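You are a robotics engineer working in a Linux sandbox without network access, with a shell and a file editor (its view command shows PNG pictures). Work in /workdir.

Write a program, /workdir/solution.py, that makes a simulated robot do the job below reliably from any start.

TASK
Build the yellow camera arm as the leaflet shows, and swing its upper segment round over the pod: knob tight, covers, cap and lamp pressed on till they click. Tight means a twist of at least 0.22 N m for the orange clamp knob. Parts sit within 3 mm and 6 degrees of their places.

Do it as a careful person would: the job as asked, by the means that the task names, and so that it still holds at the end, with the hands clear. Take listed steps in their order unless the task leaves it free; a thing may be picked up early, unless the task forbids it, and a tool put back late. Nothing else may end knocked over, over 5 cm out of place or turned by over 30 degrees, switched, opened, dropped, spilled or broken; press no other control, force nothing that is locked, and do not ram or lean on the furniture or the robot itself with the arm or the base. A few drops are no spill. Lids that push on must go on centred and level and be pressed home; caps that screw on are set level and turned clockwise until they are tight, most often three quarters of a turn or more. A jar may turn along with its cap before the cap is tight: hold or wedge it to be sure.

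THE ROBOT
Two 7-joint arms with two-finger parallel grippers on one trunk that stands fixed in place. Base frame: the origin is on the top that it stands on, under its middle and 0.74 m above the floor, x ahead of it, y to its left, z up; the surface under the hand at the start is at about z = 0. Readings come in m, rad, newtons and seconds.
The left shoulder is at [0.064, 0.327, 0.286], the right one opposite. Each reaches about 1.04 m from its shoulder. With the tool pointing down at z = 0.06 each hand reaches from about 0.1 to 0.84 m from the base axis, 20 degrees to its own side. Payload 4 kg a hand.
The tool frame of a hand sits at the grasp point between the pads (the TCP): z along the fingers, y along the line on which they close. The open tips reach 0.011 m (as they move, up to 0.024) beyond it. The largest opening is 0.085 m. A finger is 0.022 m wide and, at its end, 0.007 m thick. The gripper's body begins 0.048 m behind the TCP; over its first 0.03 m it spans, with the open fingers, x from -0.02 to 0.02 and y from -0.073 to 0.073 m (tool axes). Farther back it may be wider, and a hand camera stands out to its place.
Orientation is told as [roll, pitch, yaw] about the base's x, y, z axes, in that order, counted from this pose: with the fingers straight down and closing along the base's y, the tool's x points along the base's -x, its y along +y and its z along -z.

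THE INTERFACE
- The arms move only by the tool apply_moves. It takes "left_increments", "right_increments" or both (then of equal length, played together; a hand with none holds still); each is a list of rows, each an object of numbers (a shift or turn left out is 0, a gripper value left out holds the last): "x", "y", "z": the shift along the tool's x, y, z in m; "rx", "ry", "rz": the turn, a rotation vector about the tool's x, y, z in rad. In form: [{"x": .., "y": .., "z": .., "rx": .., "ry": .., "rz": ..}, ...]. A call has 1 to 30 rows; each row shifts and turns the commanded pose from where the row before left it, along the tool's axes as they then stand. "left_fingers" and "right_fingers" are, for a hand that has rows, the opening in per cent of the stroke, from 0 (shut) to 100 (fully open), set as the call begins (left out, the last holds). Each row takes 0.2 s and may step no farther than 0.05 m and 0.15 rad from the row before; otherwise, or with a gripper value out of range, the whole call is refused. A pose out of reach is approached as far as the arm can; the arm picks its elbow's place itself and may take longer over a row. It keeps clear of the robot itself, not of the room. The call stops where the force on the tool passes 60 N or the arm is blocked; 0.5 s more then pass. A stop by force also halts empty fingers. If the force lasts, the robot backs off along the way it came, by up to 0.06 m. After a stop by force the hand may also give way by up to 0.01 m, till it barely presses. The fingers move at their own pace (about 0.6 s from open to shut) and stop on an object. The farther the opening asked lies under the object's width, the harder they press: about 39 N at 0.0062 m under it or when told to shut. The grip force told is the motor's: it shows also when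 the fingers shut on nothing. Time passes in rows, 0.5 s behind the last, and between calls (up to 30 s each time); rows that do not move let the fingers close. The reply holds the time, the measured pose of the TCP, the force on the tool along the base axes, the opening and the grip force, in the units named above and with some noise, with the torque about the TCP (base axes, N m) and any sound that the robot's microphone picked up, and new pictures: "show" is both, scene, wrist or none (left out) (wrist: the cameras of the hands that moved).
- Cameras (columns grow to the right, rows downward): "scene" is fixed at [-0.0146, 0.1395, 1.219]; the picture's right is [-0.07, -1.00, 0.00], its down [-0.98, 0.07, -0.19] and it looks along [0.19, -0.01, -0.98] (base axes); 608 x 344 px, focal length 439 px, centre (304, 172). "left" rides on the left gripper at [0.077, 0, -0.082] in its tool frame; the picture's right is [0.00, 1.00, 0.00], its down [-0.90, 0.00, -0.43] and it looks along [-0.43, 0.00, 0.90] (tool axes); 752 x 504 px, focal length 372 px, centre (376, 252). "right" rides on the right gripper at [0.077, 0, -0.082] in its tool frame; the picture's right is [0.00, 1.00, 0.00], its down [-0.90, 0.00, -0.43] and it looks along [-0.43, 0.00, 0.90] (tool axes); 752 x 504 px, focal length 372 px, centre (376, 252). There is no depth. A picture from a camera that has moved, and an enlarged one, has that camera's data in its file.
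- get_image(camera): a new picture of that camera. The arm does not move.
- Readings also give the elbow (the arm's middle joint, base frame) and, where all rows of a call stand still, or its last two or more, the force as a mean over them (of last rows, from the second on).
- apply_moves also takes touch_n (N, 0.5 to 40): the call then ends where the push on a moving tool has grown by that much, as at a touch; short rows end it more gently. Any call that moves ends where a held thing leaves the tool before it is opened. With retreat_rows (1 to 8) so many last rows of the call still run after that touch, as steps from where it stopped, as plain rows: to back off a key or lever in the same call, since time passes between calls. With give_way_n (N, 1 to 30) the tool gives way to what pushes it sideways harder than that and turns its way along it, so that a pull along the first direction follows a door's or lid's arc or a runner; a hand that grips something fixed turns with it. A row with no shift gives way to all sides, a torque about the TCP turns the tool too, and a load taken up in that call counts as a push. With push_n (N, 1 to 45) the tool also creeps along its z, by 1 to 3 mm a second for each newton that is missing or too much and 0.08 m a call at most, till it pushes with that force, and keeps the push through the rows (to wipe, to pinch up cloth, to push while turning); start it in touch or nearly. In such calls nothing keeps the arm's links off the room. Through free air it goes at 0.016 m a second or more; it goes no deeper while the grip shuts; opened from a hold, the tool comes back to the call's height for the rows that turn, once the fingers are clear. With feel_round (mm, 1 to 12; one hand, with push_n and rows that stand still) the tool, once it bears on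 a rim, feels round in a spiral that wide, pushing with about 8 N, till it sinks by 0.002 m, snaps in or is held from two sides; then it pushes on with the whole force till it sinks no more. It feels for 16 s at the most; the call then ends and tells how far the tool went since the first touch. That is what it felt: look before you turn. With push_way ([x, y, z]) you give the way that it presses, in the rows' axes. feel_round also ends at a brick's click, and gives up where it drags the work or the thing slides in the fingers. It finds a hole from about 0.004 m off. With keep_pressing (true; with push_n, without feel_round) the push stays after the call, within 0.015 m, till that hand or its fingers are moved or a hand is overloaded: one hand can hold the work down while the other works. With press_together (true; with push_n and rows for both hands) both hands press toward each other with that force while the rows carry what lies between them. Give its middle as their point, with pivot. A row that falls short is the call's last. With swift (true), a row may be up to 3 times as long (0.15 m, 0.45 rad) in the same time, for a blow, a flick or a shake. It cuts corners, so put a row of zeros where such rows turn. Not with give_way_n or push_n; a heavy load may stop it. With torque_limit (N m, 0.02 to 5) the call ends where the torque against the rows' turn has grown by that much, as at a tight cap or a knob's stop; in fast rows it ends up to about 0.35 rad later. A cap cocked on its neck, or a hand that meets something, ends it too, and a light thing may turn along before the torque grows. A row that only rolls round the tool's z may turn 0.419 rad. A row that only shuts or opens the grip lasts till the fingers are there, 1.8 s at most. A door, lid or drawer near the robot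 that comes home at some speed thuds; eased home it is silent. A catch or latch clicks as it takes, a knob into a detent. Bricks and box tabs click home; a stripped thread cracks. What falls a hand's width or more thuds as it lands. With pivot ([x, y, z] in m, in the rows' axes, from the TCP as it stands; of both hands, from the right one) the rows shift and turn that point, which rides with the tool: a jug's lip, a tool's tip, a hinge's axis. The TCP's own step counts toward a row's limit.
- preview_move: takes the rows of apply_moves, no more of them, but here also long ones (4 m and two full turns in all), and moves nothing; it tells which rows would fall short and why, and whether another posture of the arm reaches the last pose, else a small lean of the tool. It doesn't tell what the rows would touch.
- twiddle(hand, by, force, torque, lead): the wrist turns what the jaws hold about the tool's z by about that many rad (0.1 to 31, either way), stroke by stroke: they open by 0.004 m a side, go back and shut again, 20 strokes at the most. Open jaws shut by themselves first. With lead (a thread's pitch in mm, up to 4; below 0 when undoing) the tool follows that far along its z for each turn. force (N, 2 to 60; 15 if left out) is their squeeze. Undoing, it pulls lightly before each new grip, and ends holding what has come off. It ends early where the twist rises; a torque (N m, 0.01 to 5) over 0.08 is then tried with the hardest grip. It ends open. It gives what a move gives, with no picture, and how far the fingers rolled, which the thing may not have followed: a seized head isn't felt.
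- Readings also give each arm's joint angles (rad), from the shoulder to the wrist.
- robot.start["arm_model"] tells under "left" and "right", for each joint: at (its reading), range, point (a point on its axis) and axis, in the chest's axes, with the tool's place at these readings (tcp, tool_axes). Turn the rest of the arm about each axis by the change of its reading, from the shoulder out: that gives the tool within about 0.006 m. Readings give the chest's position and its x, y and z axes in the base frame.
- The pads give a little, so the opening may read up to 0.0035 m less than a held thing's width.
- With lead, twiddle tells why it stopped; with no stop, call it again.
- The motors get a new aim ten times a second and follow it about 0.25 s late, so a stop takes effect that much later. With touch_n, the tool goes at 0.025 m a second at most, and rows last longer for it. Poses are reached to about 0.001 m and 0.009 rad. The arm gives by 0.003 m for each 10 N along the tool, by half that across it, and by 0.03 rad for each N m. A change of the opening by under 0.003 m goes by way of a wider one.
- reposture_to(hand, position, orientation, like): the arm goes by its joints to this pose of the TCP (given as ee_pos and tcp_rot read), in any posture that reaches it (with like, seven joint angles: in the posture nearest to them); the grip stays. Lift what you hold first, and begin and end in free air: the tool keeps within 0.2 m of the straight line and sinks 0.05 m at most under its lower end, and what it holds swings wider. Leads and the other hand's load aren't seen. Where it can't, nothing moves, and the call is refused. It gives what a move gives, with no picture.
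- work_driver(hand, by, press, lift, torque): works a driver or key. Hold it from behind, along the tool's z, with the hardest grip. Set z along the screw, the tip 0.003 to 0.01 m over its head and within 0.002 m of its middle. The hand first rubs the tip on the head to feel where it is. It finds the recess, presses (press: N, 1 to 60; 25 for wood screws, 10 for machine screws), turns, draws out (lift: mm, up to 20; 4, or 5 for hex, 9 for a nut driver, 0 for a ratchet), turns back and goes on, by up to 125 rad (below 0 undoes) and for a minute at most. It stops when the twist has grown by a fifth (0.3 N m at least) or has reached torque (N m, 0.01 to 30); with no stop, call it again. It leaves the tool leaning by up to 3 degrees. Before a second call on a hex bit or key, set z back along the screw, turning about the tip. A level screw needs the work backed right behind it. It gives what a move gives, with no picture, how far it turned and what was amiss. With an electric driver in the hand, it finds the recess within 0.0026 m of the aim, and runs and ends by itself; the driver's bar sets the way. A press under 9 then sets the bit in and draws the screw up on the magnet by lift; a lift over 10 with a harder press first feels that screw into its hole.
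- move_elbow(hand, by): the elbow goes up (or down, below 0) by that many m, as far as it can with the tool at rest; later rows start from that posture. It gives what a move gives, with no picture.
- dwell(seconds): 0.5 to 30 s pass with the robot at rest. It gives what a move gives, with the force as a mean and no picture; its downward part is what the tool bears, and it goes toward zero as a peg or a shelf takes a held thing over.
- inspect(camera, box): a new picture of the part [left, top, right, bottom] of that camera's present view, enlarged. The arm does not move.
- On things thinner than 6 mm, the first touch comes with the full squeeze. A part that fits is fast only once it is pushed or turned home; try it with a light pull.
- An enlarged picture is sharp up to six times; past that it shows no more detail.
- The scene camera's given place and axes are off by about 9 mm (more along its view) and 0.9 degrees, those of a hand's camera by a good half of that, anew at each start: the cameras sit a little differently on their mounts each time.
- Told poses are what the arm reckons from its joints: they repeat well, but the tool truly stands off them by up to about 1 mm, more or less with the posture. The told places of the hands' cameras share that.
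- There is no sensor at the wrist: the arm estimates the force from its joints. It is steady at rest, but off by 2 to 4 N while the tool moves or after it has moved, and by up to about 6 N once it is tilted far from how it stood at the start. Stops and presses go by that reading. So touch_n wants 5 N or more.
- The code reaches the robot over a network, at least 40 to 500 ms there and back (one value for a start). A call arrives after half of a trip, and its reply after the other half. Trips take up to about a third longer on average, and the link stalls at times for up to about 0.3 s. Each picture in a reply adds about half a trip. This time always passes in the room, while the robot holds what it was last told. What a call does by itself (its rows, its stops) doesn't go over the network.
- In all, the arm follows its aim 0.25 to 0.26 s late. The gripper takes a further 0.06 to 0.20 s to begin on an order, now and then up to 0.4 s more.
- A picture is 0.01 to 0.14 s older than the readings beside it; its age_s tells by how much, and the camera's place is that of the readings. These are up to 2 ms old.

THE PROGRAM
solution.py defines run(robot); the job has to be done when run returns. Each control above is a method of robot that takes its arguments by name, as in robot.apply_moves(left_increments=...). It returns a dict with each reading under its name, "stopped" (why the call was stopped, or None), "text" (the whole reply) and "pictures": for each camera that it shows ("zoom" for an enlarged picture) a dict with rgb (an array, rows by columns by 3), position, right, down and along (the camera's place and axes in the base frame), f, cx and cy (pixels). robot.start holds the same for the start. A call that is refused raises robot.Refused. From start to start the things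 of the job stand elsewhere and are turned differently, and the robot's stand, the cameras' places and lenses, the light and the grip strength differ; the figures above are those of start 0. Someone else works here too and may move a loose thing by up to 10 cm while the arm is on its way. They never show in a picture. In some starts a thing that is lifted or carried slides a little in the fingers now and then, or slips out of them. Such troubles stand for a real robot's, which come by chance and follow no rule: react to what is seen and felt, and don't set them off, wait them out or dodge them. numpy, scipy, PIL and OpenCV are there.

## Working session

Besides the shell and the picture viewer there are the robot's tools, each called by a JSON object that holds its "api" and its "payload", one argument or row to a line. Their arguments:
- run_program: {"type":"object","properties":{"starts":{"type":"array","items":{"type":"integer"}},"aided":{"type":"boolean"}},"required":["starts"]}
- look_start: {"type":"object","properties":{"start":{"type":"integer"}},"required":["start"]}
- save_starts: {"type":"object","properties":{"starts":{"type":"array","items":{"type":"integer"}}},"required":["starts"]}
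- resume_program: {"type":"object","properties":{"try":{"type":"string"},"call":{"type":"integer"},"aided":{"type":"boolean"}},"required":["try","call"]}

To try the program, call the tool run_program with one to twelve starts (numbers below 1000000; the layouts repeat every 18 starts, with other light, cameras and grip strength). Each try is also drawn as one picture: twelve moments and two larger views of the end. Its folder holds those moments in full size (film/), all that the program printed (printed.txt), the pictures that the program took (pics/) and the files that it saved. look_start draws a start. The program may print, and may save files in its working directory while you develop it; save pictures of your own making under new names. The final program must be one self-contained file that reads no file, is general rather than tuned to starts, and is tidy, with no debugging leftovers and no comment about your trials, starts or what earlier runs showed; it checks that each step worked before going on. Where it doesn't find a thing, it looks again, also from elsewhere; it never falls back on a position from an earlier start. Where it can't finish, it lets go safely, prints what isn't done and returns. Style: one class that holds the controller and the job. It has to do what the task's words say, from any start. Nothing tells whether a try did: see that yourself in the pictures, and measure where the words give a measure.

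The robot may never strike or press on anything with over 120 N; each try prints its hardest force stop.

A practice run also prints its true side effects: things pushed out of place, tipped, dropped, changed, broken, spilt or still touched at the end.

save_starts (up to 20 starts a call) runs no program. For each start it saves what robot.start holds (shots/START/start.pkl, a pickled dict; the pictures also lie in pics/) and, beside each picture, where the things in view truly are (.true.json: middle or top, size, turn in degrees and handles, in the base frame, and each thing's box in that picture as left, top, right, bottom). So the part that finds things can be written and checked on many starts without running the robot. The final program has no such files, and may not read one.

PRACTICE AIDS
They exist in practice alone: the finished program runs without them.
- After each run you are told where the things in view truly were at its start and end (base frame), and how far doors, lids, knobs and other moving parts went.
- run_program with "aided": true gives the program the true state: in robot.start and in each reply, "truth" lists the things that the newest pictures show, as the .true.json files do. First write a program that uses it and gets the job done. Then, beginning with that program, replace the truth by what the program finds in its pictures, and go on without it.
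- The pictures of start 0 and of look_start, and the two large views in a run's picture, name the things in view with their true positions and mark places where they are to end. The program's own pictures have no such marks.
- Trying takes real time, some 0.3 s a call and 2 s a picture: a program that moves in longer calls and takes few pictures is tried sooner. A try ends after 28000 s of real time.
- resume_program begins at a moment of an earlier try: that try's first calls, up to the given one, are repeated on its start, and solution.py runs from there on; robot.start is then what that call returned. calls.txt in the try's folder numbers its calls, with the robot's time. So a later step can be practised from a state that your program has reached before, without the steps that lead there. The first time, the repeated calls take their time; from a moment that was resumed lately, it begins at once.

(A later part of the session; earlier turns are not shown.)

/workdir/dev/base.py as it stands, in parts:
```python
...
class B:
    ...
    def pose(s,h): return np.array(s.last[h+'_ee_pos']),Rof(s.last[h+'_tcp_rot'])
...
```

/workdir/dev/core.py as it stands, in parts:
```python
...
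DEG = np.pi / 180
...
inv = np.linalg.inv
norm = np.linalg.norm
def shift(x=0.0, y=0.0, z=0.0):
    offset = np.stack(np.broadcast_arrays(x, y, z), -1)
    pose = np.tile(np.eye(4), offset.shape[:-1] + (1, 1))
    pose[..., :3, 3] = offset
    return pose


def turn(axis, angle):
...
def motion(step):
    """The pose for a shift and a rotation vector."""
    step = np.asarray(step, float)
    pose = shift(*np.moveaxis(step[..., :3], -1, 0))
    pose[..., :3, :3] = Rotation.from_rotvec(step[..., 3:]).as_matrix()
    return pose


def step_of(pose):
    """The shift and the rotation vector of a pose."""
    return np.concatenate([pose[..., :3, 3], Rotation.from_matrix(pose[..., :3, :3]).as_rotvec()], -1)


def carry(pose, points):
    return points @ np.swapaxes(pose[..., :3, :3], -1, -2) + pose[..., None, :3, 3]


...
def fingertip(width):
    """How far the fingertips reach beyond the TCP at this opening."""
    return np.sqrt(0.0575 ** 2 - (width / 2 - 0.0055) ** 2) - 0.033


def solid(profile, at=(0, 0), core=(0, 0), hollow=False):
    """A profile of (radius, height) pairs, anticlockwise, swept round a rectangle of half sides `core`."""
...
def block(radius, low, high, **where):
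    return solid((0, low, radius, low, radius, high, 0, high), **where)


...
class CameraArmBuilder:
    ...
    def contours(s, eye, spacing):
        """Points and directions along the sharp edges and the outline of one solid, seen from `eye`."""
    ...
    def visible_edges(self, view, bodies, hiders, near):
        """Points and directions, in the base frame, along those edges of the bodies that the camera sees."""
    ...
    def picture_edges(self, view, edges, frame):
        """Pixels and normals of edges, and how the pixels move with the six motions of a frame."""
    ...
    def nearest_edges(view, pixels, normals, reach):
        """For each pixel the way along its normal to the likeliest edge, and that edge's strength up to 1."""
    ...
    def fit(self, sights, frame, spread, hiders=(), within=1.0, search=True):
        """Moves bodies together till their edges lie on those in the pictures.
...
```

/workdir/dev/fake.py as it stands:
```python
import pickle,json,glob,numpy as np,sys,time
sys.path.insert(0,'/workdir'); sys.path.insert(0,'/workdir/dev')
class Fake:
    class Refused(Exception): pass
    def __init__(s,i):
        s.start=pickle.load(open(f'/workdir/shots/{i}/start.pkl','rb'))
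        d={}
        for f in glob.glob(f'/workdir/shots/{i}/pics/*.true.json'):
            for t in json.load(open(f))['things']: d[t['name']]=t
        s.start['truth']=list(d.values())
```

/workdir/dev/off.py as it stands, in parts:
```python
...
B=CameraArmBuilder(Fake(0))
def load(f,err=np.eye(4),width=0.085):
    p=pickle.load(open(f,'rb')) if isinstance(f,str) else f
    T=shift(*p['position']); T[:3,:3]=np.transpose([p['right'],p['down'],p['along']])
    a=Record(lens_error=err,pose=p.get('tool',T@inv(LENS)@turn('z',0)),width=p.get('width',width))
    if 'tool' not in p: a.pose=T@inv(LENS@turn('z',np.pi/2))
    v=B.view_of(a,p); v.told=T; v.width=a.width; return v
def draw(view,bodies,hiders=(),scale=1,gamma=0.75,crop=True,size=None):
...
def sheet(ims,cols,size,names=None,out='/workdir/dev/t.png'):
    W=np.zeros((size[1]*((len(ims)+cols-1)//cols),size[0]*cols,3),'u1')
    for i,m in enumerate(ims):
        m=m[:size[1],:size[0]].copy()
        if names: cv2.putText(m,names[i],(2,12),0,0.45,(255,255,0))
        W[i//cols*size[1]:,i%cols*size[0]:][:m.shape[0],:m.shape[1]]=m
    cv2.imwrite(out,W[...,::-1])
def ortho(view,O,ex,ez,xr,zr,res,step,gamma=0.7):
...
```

View /workdir/dev/t.png

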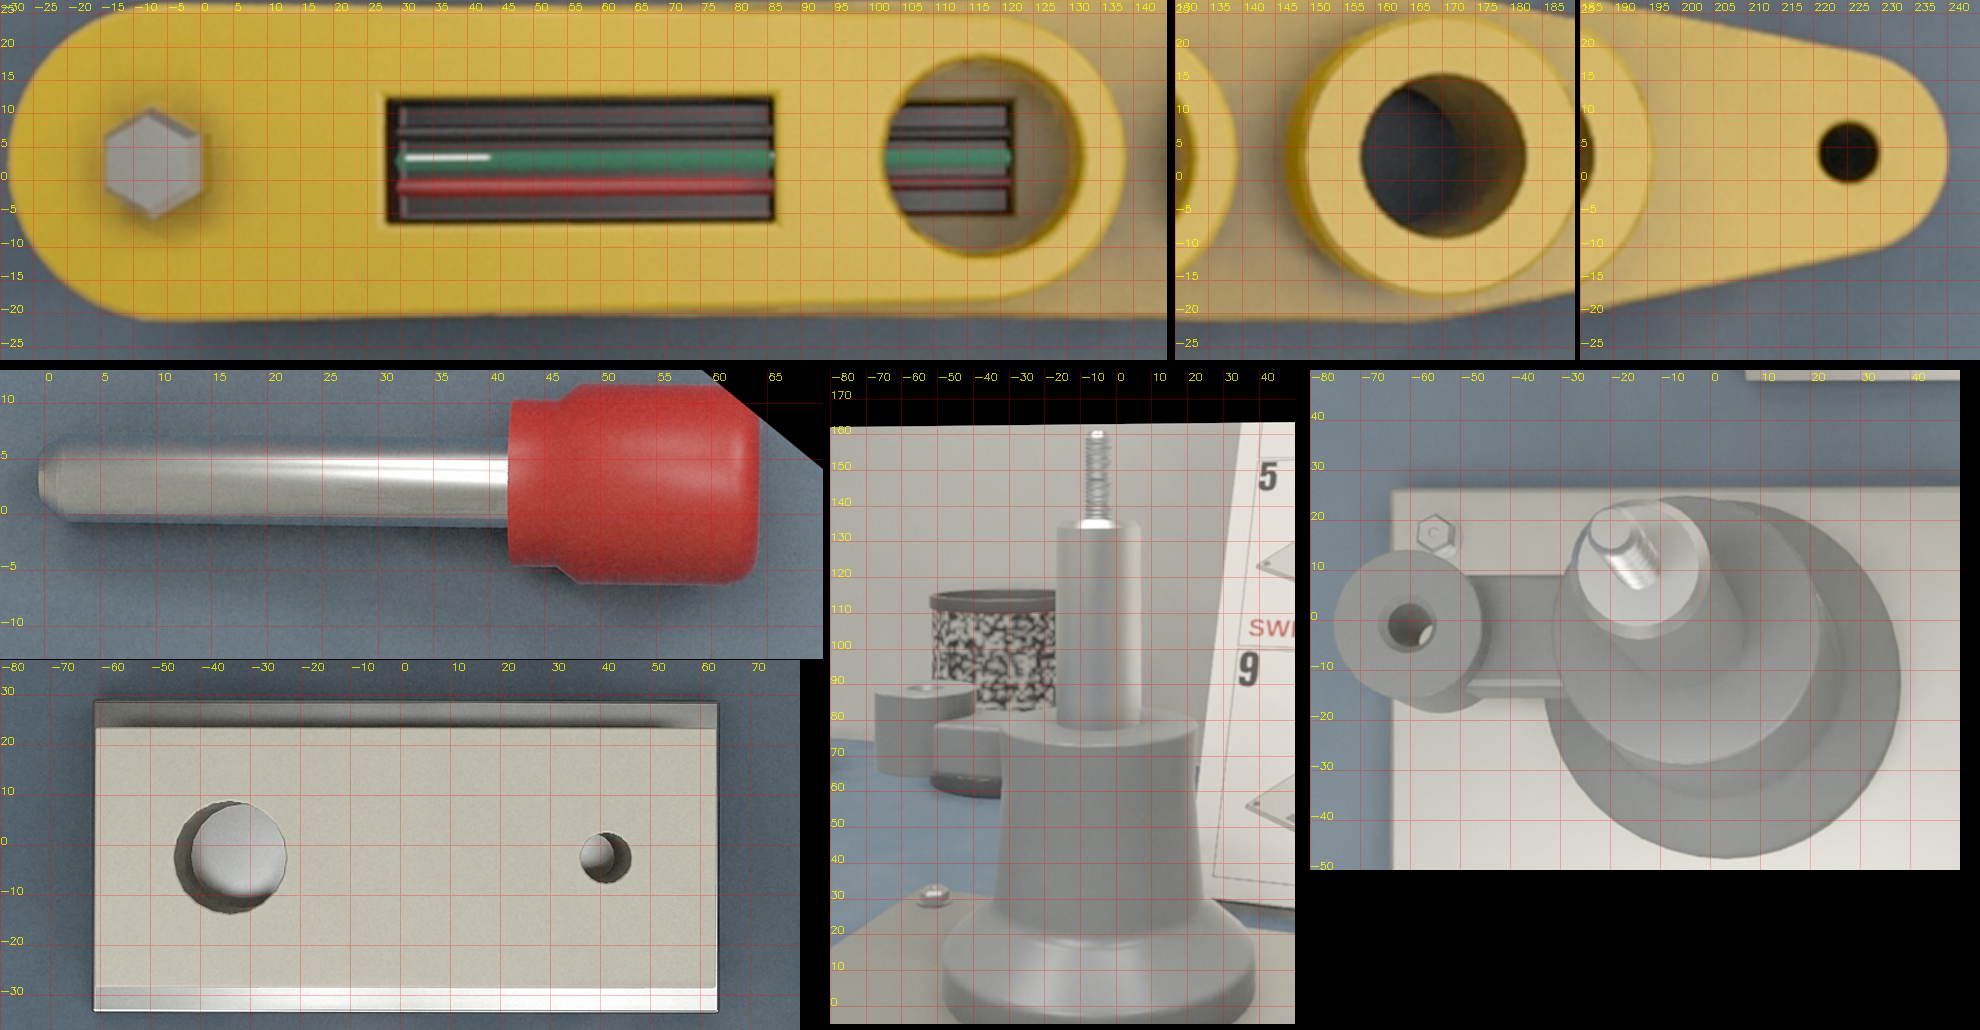

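```bash
cd /workdir/dev && cat > sf.py <<'E'
from off import *
from scipy.spatial import cKDTree
def shapefit(groups,make,P,sig=None,rounds=(3,2.2,1.6,1.2,1,0.8,0.8),nuis=0.0007,verbose=True):
    """groups: list of (pose, pose spread, [views]); make(P)->list of (shape, relpose)."""
    names=list(P); P=dict(P); sig={n:(sig or {}).get(n,1.0) for n in names}; P0=dict(P)
    views=[(g,v) for g,(T,sp,V) in enumerate(groups) for v in V]
    poses=[T for T,_,_ in groups]; off=np.zeros((len(views),3)); nP,nG=len(names),len(groups); N=nP+6*nG+3*len(views)
    for reach in rounds:
        base=make(P); pert=[make(dict(P,**{n:P[n]+0.004})) for n in names]
        H=np.zeros((N,N)); g_=np.zeros(N); sup=[]
        for k,(g,v) in enumerate(views):
            T=shift(*off[k])@poses[g]; eye=v.pose[:3,3]; sp=np.clip(5*norm(eye-T[:3,3])/v.f,0.001,0.004)
            e=B.visible_edges(v,[(s,T@r) for s,r in base],(),(T[:3,3],9))
            if len(e)<10: continue
            def allp(bodies): return np.vstack([carry(T@r,np.vstack([B.contours(s,carry(inv(T@r),eye)[0],sp) for s in sh])[:,:3]) for sh,r in bodies])
            px,nm,mv=B.picture_edges(v,e,T); gap,st=B.nearest_edges(v,px,nm,reach)
            J=np.zeros((len(e),N)); Jp=np.einsum('ni,nij->nj',nm,mv); Jw=Jp[:,:3]@T[:3,:3].T
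            for i,b in enumerate(pert):
                A=allp(b); d,j=cKDTree(A).query(e[:,:3]); J[:,i]=np.sum(Jw*(A[j]-e[:,:3]),1)*(d<3e-5)/0.004
            J[:,nP+6*g:nP+6*g+6]=Jp; J[:,nP+6*nG+3*k:][:,:3]=Jw
            w=0.3*st*np.exp(-0.5*(gap/reach)**2); H+=J.T*w@J; g_+=J.T@(w*gap); sup.append(np.mean(st*(abs(gap)<1.2)))
        s=np.r_[[sig[n] for n in names],np.concatenate([sp for _,sp,_ in groups]),np.full(3*len(views),nuis)]+1e-9
        cur=np.r_[[P[n]-P0[n] for n in names],np.zeros(6*nG),off.ravel()]
        C=inv(H*s*s[:,None]+np.eye(N)); d=s*(C@(s*g_-cur/s))
        for i,n in enumerate(names): P[n]+=d[i]
        poses=[T@motion(d[nP+6*g:nP+6*g+6]) for g,T in enumerate(poses)]; off+=d[nP+6*nG:].reshape(-1,3)
    sd=s*np.sqrt(np.diag(C))
    if verbose: print(' '.join('%s=%.2f(%.1f)'%(n,P[n],sd[i]) for i,n in enumerate(names)),'| sup %.2f'%np.mean(sup))
    return P,poses,[(v,[(s,shift(*off[k])@poses[g]@r) for s,r in make(P)]) for k,(g,v) in enumerate(views)]
E
cat > m3.py <<'E'
from sf import *
cal=pickle.load(open('cal0.pkl','rb')); ref=pickle.load(open('ba_ref.pkl','rb')); R5='/workdir/runs/005_start0/'
v=load('/workdir/runs/010_start18/cal_r_7.pkl',ref[18,'r']); w=load('/workdir/runs/010_start36/cal_r_6.pkl',ref[36,'r'])
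O=np.array([.447,.168,0.008])
A=[ortho(x,O,(0,-1,0),(1,0,0),(-80,280),(-170,50),0.4,10,0.8) for x in(v,w)]
v=load('/workdir/runs/006_start0/arm_side.pkl',cal['left']); T=v.pose
A.append(ortho(v,(0.38,0.12*-1+0.0255,0.33-0.012-fingertip(0.051)),(1,0,0),(0,0,1),(-150,150),(-10,75),0.17,10,0.8))
W=np.zeros((1060,1800,3),'u1'); W[:550,:900]=A[0]; W[:550,900:]=A[1]; W[555:555+A[2].shape[0],:A[2].shape[1]]=A[2]; cv2.imwrite('t.png',W[...,::-1]); print(T[:3,3])
E
python3 m3.py
```

```text
[0.38 0.13 0.32]
```

View /workdir/dev/t.png

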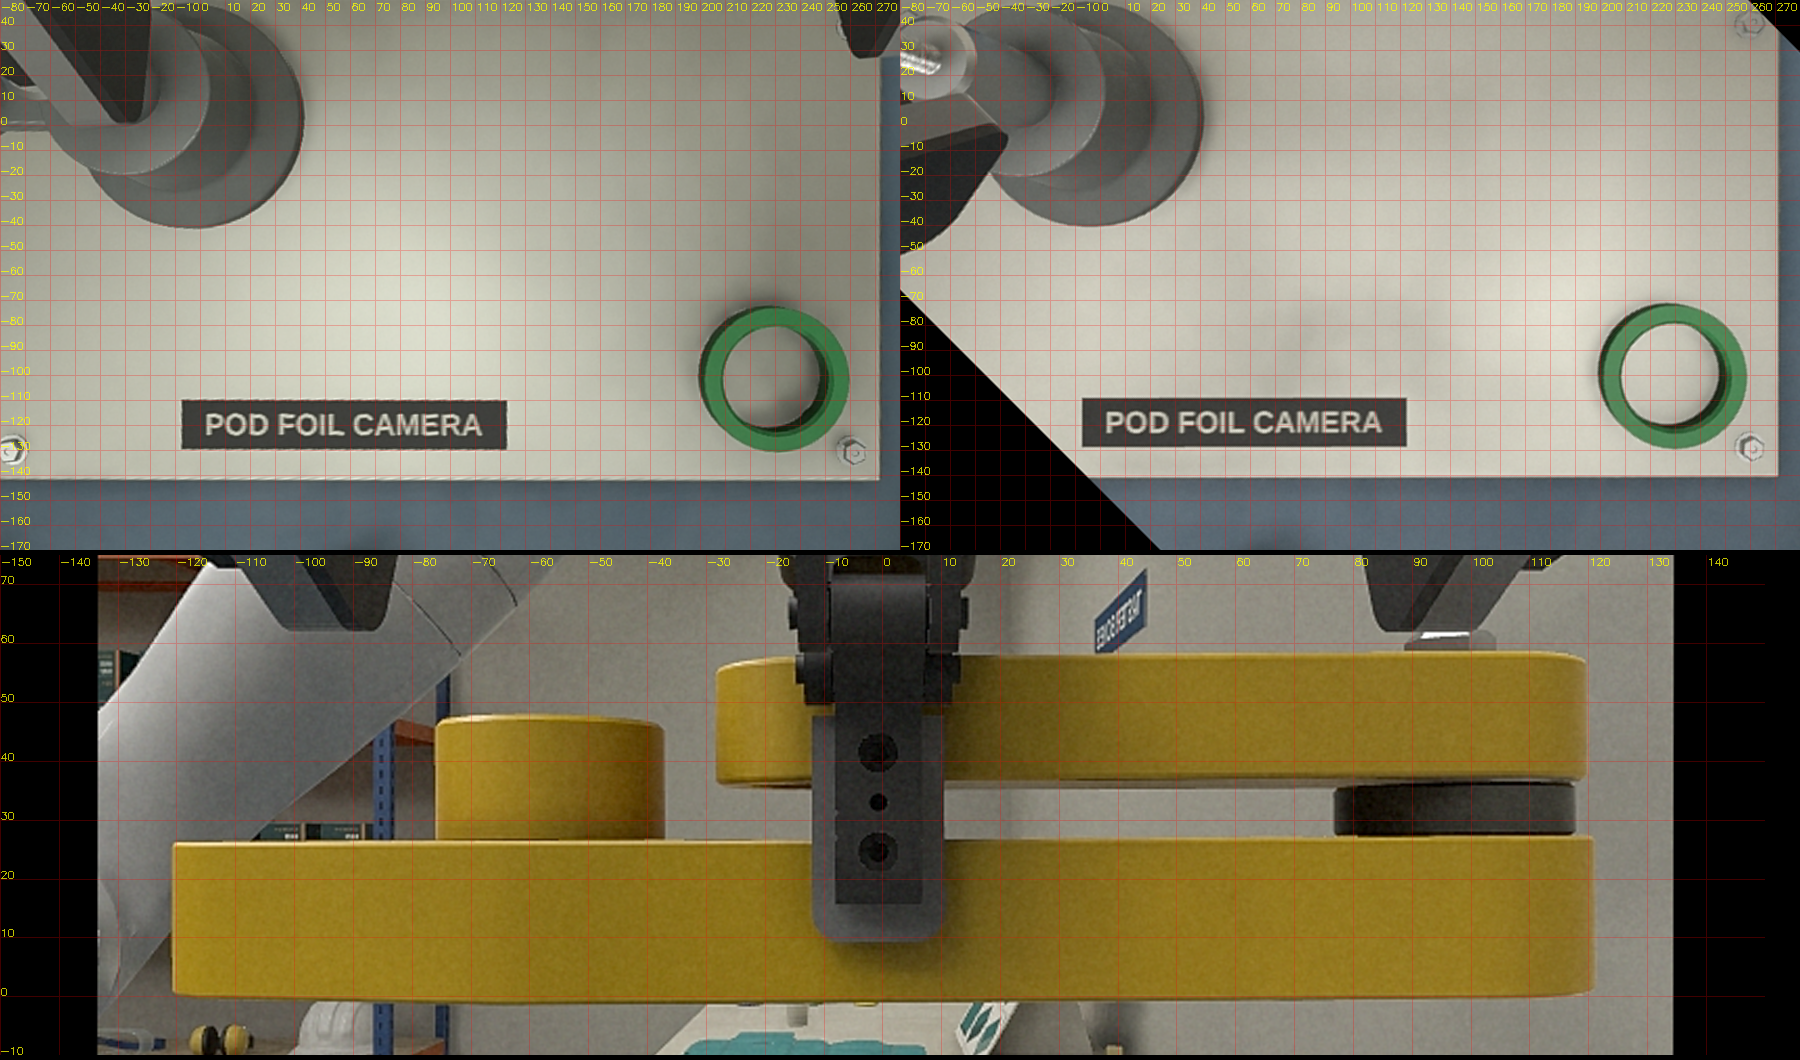

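```bash
cd /workdir/dev && cat > m4.py <<'E'
from sf import *
cal=pickle.load(open('cal0.pkl','rb')); ref=pickle.load(open('ba_ref.pkl','rb')); R5='/workdir/runs/005_start0/'; I=np.eye(4)
def rig(p):
    g=Record(**p)
    return [([block(0.5,0,g.t,at=((g.x0+g.x1)/2,(g.y0+g.y1)/2),core=((g.x1-g.x0)/2-.5,(g.y1-g.y0)/2-.5)),
      block(0.3,g.t,g.t+0.2,at=(g.lx,g.ly),core=(9.7,64.7)),
      solid((20.5,g.t,g.sr,g.t,g.sr,g.sh,g.sc,g.sh,20.5,g.sh-2),at=(g.sx,g.sy)),
      solid((0,g.t,g.fr,g.t,g.fr,g.fh,g.cr,g.ch,g.cr2,g.ch2,g.tr,g.th,0,g.th)),
      solid((0,g.th,g.pr,g.th,g.pr,g.ph-2,g.pr-2,g.ph,g.ur,g.ph,g.ur,g.uh-1,g.ur-1,g.uh,0,g.uh)),
      solid((g.hr,g.l0,g.lr,g.l0,g.lr,g.l1,g.hc,g.l1,g.hr,g.l1-1.5),at=(0,g.lug)),
      block(0.5,g.b0,g.b1,at=(0,36),core=(g.bw,11))],I)]
P=dict(t=8,x0=-144,x1=46,y0=-276,y1=84,lx=-122.5,ly=-62,sr=27.8,sh=20,sc=22.5,sx=-104,sy=-230,fr=44,fh=16,cr=30,ch=30,cr2=27,ch2=68,tr=28,th=80,pr=12,ph=136,ur=3.8,uh=162,hr=4.5,l0=66,lr=15,l1=88,hc=6,lug=56,b0=64,b1=78,bw=10)
T=shift(.450,.172,0); G=[]
for (st,h),E in ref.items():
    V=[load(f,E) for i in (0,6,7,8,9) for f in glob.glob(f'/workdir/runs/010_start{st}/cal_{h}_{i}*.pkl')]
    G.append((T,[.003,.003,.001,0,0,.01],V))
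V=[load(R5+n+'.pkl',cal['right']) for n in('plate','post_top','post_side','post_top_w','post_side_w','seat_top')]
G.append((T,[.003,.003,.001,0,0,.01],V))
for g in G:
    for v in g[2]: v.gripper=v.gripper+np.array([(-.004,-.005,0),(.004,.005,.006)])
P,poses,S=shapefit(G,rig,P,{k:2 for k in P},rounds=(6,5,4,3,2.2,1.6,1.2,1,.8),nuis=0.001)
print([step_of(T)[[0,1,2,5]]*1000 for T in poses])
sheet([draw(v,b,size=(660,500),gamma=0.6) for v,b in S[-6:-3]+S[10:13]],3,(660,500))
E
time python3 m4.py
```

```text
t=2.91(0.2) x0=-145.03(0.1) x1=49.22(0.1) y0=-275.09(0.2) y1=84.12(0.1) lx=-122.79(0.1) ly=-60.26(0.1) sr=28.03(0.0) sh=14.62(0.2) sc=22.02(0.0) sx=-103.01(0.1) sy=-230.32(0.1) fr=43.96(0.0) fh=12.98(0.2) cr=30.87(0.1) ch=26.13(0.3) cr2=26.83(0.8) ch2=67.98(2.0) tr=27.96(0.1) th=75.05(0.2) pr=12.07(0.0) ph=132.98(0.2) ur=3.62(0.1) uh=158.44(0.3) hr=4.67(0.4) l0=59.90(0.4) lr=15.03(0.1) l1=82.20(0.2) hc=4.21(0.2) lug=55.25(0.1) b0=59.93(0.4) b1=75.23(0.3) bw=10.90(0.1) | sup 0.87
[array([450.21, 171.2 ,   3.98,   0.37]), array([450.11, 170.93,   4.19,  -0.91]), array([451.14, 170.62,   4.07,   1.04]), array([450.7 , 171.21,   3.24,   0.3 ]), array([448.07, 169.65,   3.97,   1.79])]
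real	1m19.498s
user	1m19.034s
sys	0m0.246s
```

View /workdir/dev/t.png

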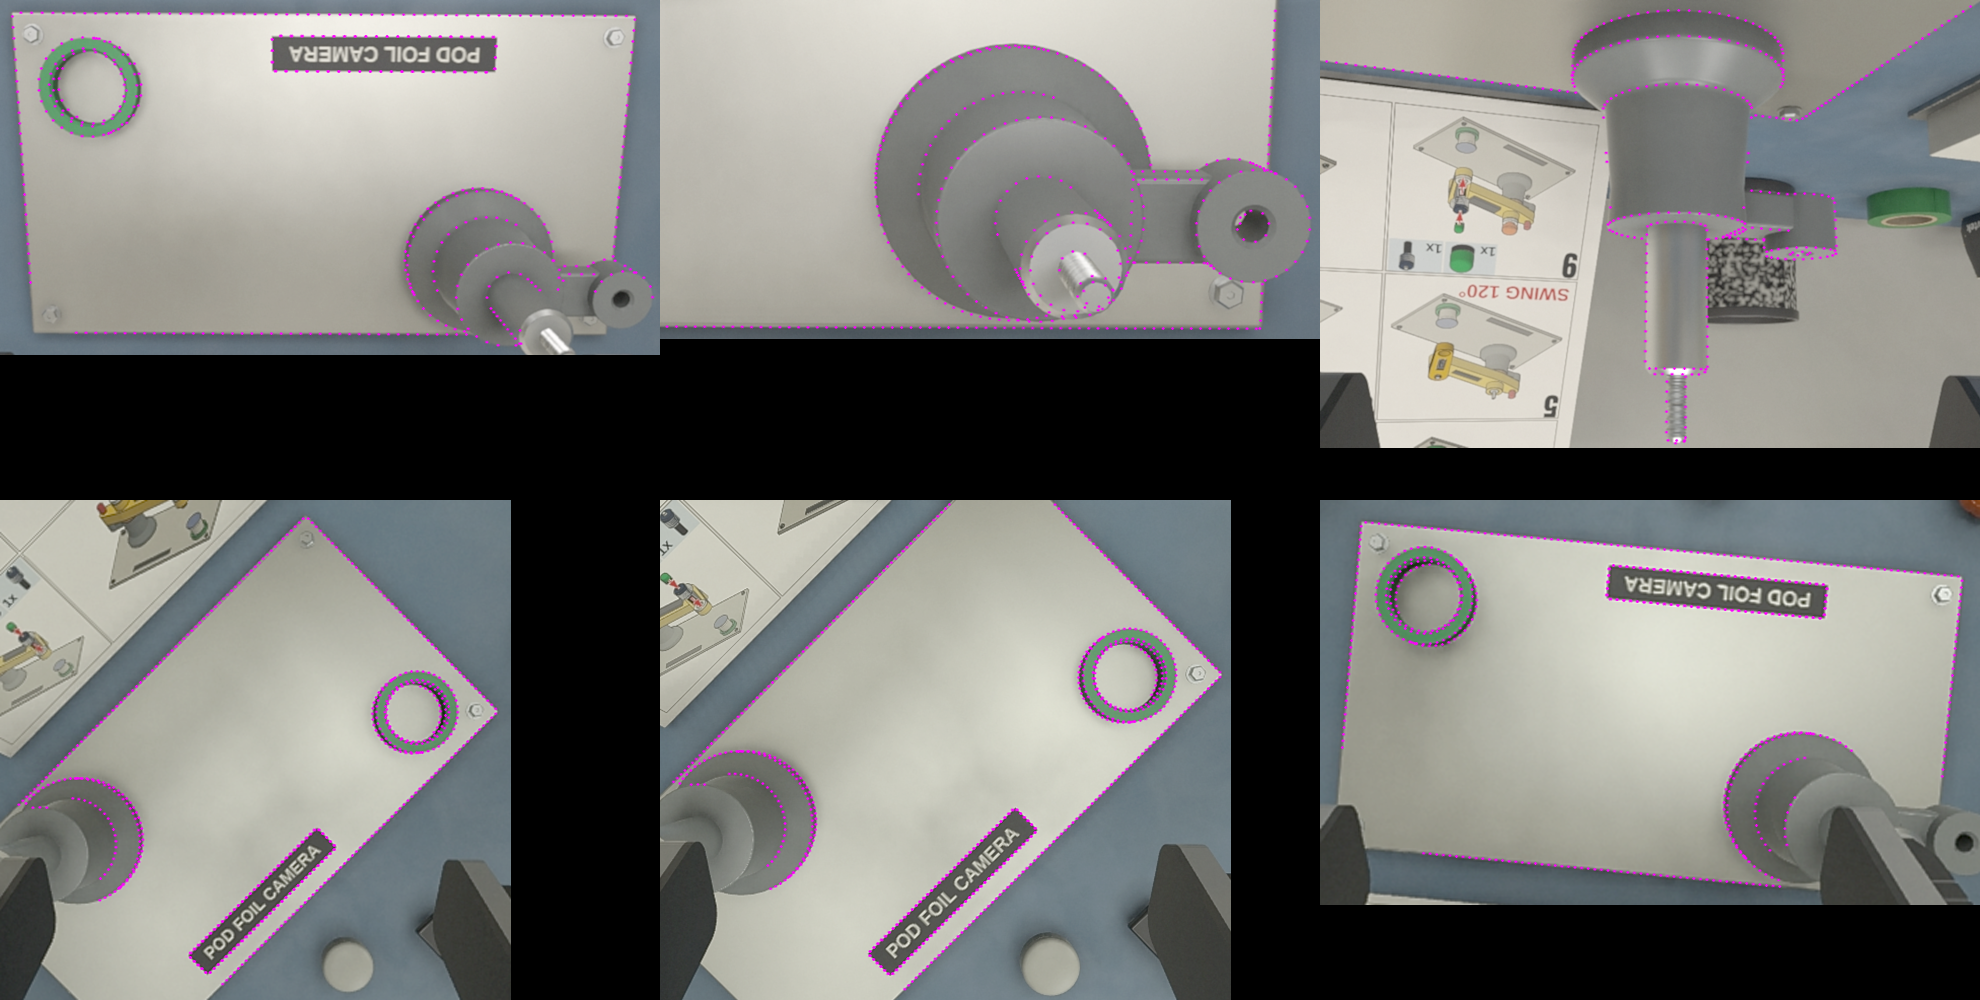

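```bash
cd /workdir/dev && cat > m5.py <<'E'
from sf import *
cal=pickle.load(open('cal0.pkl','rb')); R5='/workdir/runs/005_start0/'; I=np.eye(4)
def arm(p):
    g=Record(**p)
    return [([block(g.w,0,28,at=(g.hub/2,0),core=(g.hub/2,0)),block(g.tr,0,28,at=(g.tail,0)),block(g.br,28,50,at=(g.hub,0)),block(g.sp,28,38),
      block(g.uw,38,60),block(g.hw,38,60,at=(g.head/2,0),core=(g.head/2,0)),block(g.bolt,60,66),
      block(g.bore,-1,51,at=(g.hub,0),hollow=True),block(g.hole,-1,29,at=(g.tail,0),hollow=True),block(g.hb,37,61,at=(g.head,0),hollow=True),
      block(0.3,52,60.1,at=(g.s1,0),core=(g.sl,g.sw),hollow=True),block(0.3,20,28.1,at=(g.s2,0),core=(g.ll,g.sw),hollow=True)],I)]
P=dict(w=25.5,hub=170,tail=225,tr=14,br=20,sp=22,uw=24.5,hw=21,head=120,bolt=8,bore=12.3,hole=4.4,hb=14.5,s1=62,sl=27.5,sw=8.7,s2=85,ll=39.5)
T=shift(.322,-.25,0)@turn('z',117*DEG)@shift(-0.107)
V=[load(R5+n+'.pkl',cal['right']) for n in('arm_top','arm_top2','arm_top_w','arm_top2_w')]
for v in V: v.gripper=()
r=B.fit([(V[0],[(arm(P)[0][0],T)])],T@shift(0.1),[.005,.005,0,0,0,.02]); T=r.move@T
P,poses,S=shapefit([(T,[.003,.003,.0005,0,0,.01],V)],arm,P,rounds=(5,4,3,2.2,1.6,1.2,1,.8))
print(poses[0]@shift(0.107)@[0,0,0,1000])
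sheet([draw(v,b,size=(1500,420),gamma=0.6) for v,b in S[:2]],1,(1500,420))
E
time python3 m5.py
```

```text
w=25.35(0.1) hub=170.94(0.3) tail=225.31(0.4) tr=15.66(0.2) br=20.61(0.1) sp=23.12(0.3) uw=23.10(0.1) hw=22.55(0.1) head=118.74(0.2) bolt=7.22(0.1) bore=12.02(0.1) hole=3.91(0.3) hb=14.57(0.1) s1=60.37(0.2) sl=28.00(0.1) sw=8.99(0.1) s2=84.78(0.7) ll=39.28(0.7) | sup 0.67
[ 319.96 -253.01   -1.25 1000.  ]
real	0m4.518s
user	0m4.370s
sys	0m0.103s
```

View /workdir/dev/t.png

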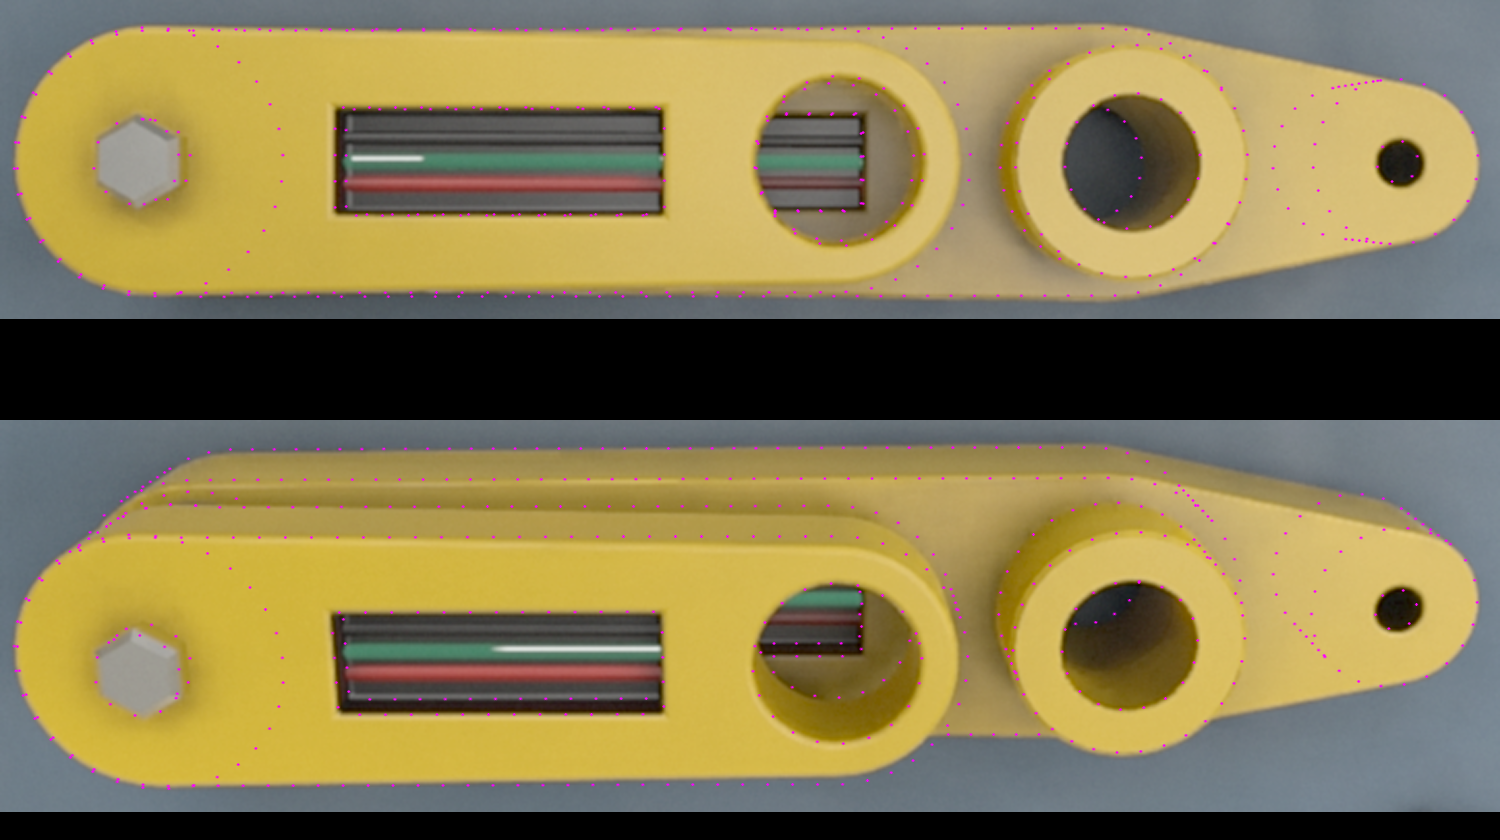

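```bash
cd /workdir && ls dev dev/src && cat dev/build.py && cat dev/src/10_head.py dev/src/20_shapes.py
```

```text
dev:
ba.py
ba_ref.pkl
base.py
build.py
cal0.pkl
common.py
core.py
f1.py
f2.py
f3.py
fake.py
grid.py
ikfit.py
kin.py
kin0.py
lay.py
m1.py
m2.py
m3.py
m4.py
m5.py
mont.py
off.py
ov0.png
ov1.png
overview.py
pm.py
sf.py
src
t.png
t2.png
t_data.py

dev/src:
10_head.py
20_shapes.py
30_motion.py
40_edges.py
"""build.py [devfile]: joins dev/src/*.py (and a dev tail) into solution.py; the plain join goes to dev/core.py"""
import glob,sys
src=''.join(open(f).read() for f in sorted(glob.glob('/workdir/dev/src/*.py')))
open('/workdir/dev/core.py','w').write(src)
if len(sys.argv)>1 and sys.argv[1]=='core': sys.exit()
tail=''.join('\n\n'+open(f).read() for f in sys.argv[1:])
open('/workdir/solution.py','w').write(src+tail)
"""Builds the yellow camera arm of the leaflet with two arms and their hand cameras.

Poses are 4 x 4 matrices; shapes are written in mm and kept in m. The rig is the base plate with its
post: its frame stands on the bench under the post, x away from the label and y towards the lug.
"""
from types import SimpleNamespace as Record

import cv2
import numpy as np
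from scipy.sparse.csgraph import dijkstra
from scipy.spatial.transform import Rotation

MM = 0.001
DEG = np.pi / 180
GRAIN = 0.2 * MM
inv = np.linalg.inv
norm = np.linalg.norm


def shift(x=0.0, y=0.0, z=0.0):
    offset = np.stack(np.broadcast_arrays(x, y, z), -1)
    pose = np.tile(np.eye(4), offset.shape[:-1] + (1, 1))
    pose[..., :3, 3] = offset
    return pose


def turn(axis, angle):
    i, j = {'x': (1, 2), 'y': (2, 0), 'z': (0, 1)}[axis]
    pose = np.tile(np.eye(4), np.shape(angle) + (1, 1))
    pose[..., i, i] = pose[..., j, j] = np.cos(angle)
    pose[..., j, i] = np.sin(angle)
    pose[..., i, j] = -np.sin(angle)
    return pose


def motion(step):
    """The pose for a shift and a rotation vector."""
    step = np.asarray(step, float)
    pose = shift(*np.moveaxis(step[..., :3], -1, 0))
    pose[..., :3, :3] = Rotation.from_rotvec(step[..., 3:]).as_matrix()
    return pose


def step_of(pose):
    """The shift and the rotation vector of a pose."""
    return np.concatenate([pose[..., :3, 3], Rotation.from_matrix(pose[..., :3, :3]).as_rotvec()], -1)


def carry(pose, points):
    return points @ np.swapaxes(pose[..., :3, :3], -1, -2) + pose[..., None, :3, 3]


def heading(vector):
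    return np.arctan2(vector[..., 1], vector[..., 0])


def fingertip(width):
    """How far the fingertips reach beyond the TCP at this opening."""
    return np.sqrt(0.0575 ** 2 - (width / 2 - 0.0055) ** 2) - 0.033


def solid(profile, at=(0, 0), core=(0, 0), hollow=False):
    """A profile of (radius, height) pairs, anticlockwise, swept round a rectangle of half sides `core`."""
    profile = np.reshape(profile, (-1, 2)) * MM
    (radius, high), low = profile.max(0), profile[:, 1].min()
    section = np.zeros((int((high - low) / GRAIN) + 2, int(radius / GRAIN) + 2), np.uint8)
    cv2.fillPoly(section, [np.round((profile - (0, low)) / GRAIN).astype(int)], 1)
    return Record(profile=profile, at=np.array([*at, 0]) * MM, core=np.array(core) * MM, hollow=hollow,
                  radius=radius, low=low, high=high, section=section > 0)


def block(radius, low, high, **where):
    return solid((0, low, radius, low, radius, high, 0, high), **where)


DOWN = turn('x', np.pi)
FULLY_OPEN = 0.085
LENS = shift(0.077, 0, -0.082) @ turn('y', -25.5 * DEG)

# Balls (x, y, z, radius) round the gripper: those of a finger count from its tip's inner edge.
FINGER_BALLS = MM * np.array([
    (7.5, 3.5, -3.5, 3.5), (2.5, 3.5, -3.5, 3.5), (4.5, 7, -12, 7), (4.5, 7, -21, 7), (4.5, 7, -31, 7),
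    (5, 16, -42, 9), (13, 8, -45, 7), (7, 26, -51, 9), (7, 26, -64, 11)])
HAND_BALLS = MM * np.array([
    (0, 0, -69, 21), (0, 28, -72, 22), (0, -28, -72, 22), (0, 55, -76, 19), (0, -55, -76, 19),
    (0, 0, -112, 43), (0, 0, -150, 49), (84, 0, -100, 23), (55, 0, -115, 22), (60, 25, -155, 30),
    (60, -25, -155, 30), (-40, 0, -102, 26)])
# Boxes that hide things from the hand camera: two corners, counted from a fingertip's inner edge.
GRIPPER_BOXES = MM * np.array([((-12, -0.5, -39), (12, 8, 1)), ((-9, 0, -45), (9, 15, -4)),
                               ((-20, -4, -120), (20, 35, -37)), ((-20, -50, -120), (20, 60, -56))])
RAY_STEPS = MM * np.concatenate([[1, 2], np.arange(3.5, 40, 2.5), np.arange(42, 130, 6)])
# Balls along the arm: from joint, to joint, share of the way, radius with a margin.
LINK_BALLS = np.array([
    (1, 3, 0.45, 0.065), (1, 3, 0.62, 0.065), (1, 3, 0.8, 0.07), (3, 5, 0, 0.09), (3, 5, 0.25, 0.07),
    (3, 5, 0.5, 0.06), (3, 5, 0.75, 0.065), (5, 7, 0, 0.075), (5, 7, 0.18, 0.062), (5, 7, 0.35, 0.055)])
# The robot's camera mast as rods: one end, other end, radius.
MAST = (((0, 0, 0), (0, 0, 0.045), 0.058), ((0, 0, 0), (0, 0, 0.12), 0.028),
        ((-0.125, 0, 0.1), (0.095, 0, 0.1), 0.027), ((0, 0, 0.1), (-0.19, 0, 0.78), 0.028),
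        ((-0.19, 0, 0.75), (-0.15, 0, 1.05), 0.07))

SHAPES = {
    'rig': [block(1, 0, 6, at=(-45, -105), core=(94, 157)), block(42, 6, 22), block(27, 22, 85), block(12, 85, 143),
            block(4, 143, 170), block(13, 65, 90, at=(0, 40), core=(0, 15)), block(27, 6, 20, at=(-97, -216))],
    'ring': [block(25, 0, 8)], 'washer': [block(18.5, 0, 8)], 'pod': [block(25, 0, 45)], 'sleeve': [block(19.5, 0, 30)],
    'camera': [block(19, 0, 88)], 'knob': [block(19.5, 0, 27)], 'cap': [block(18, 0, 15)], 'lamp': [block(12, 0, 26)],
    'long': [block(1, 0, 13, core=(42, 12))], 'short': [block(1, 0, 13, core=(30, 12))], 'pin': [block(9, 0, 64)],
    'arm': [block(25, 0, 50, core=(107, 0))], 'holder': [block(1, 0, 26, core=(67, 33))],
}
```

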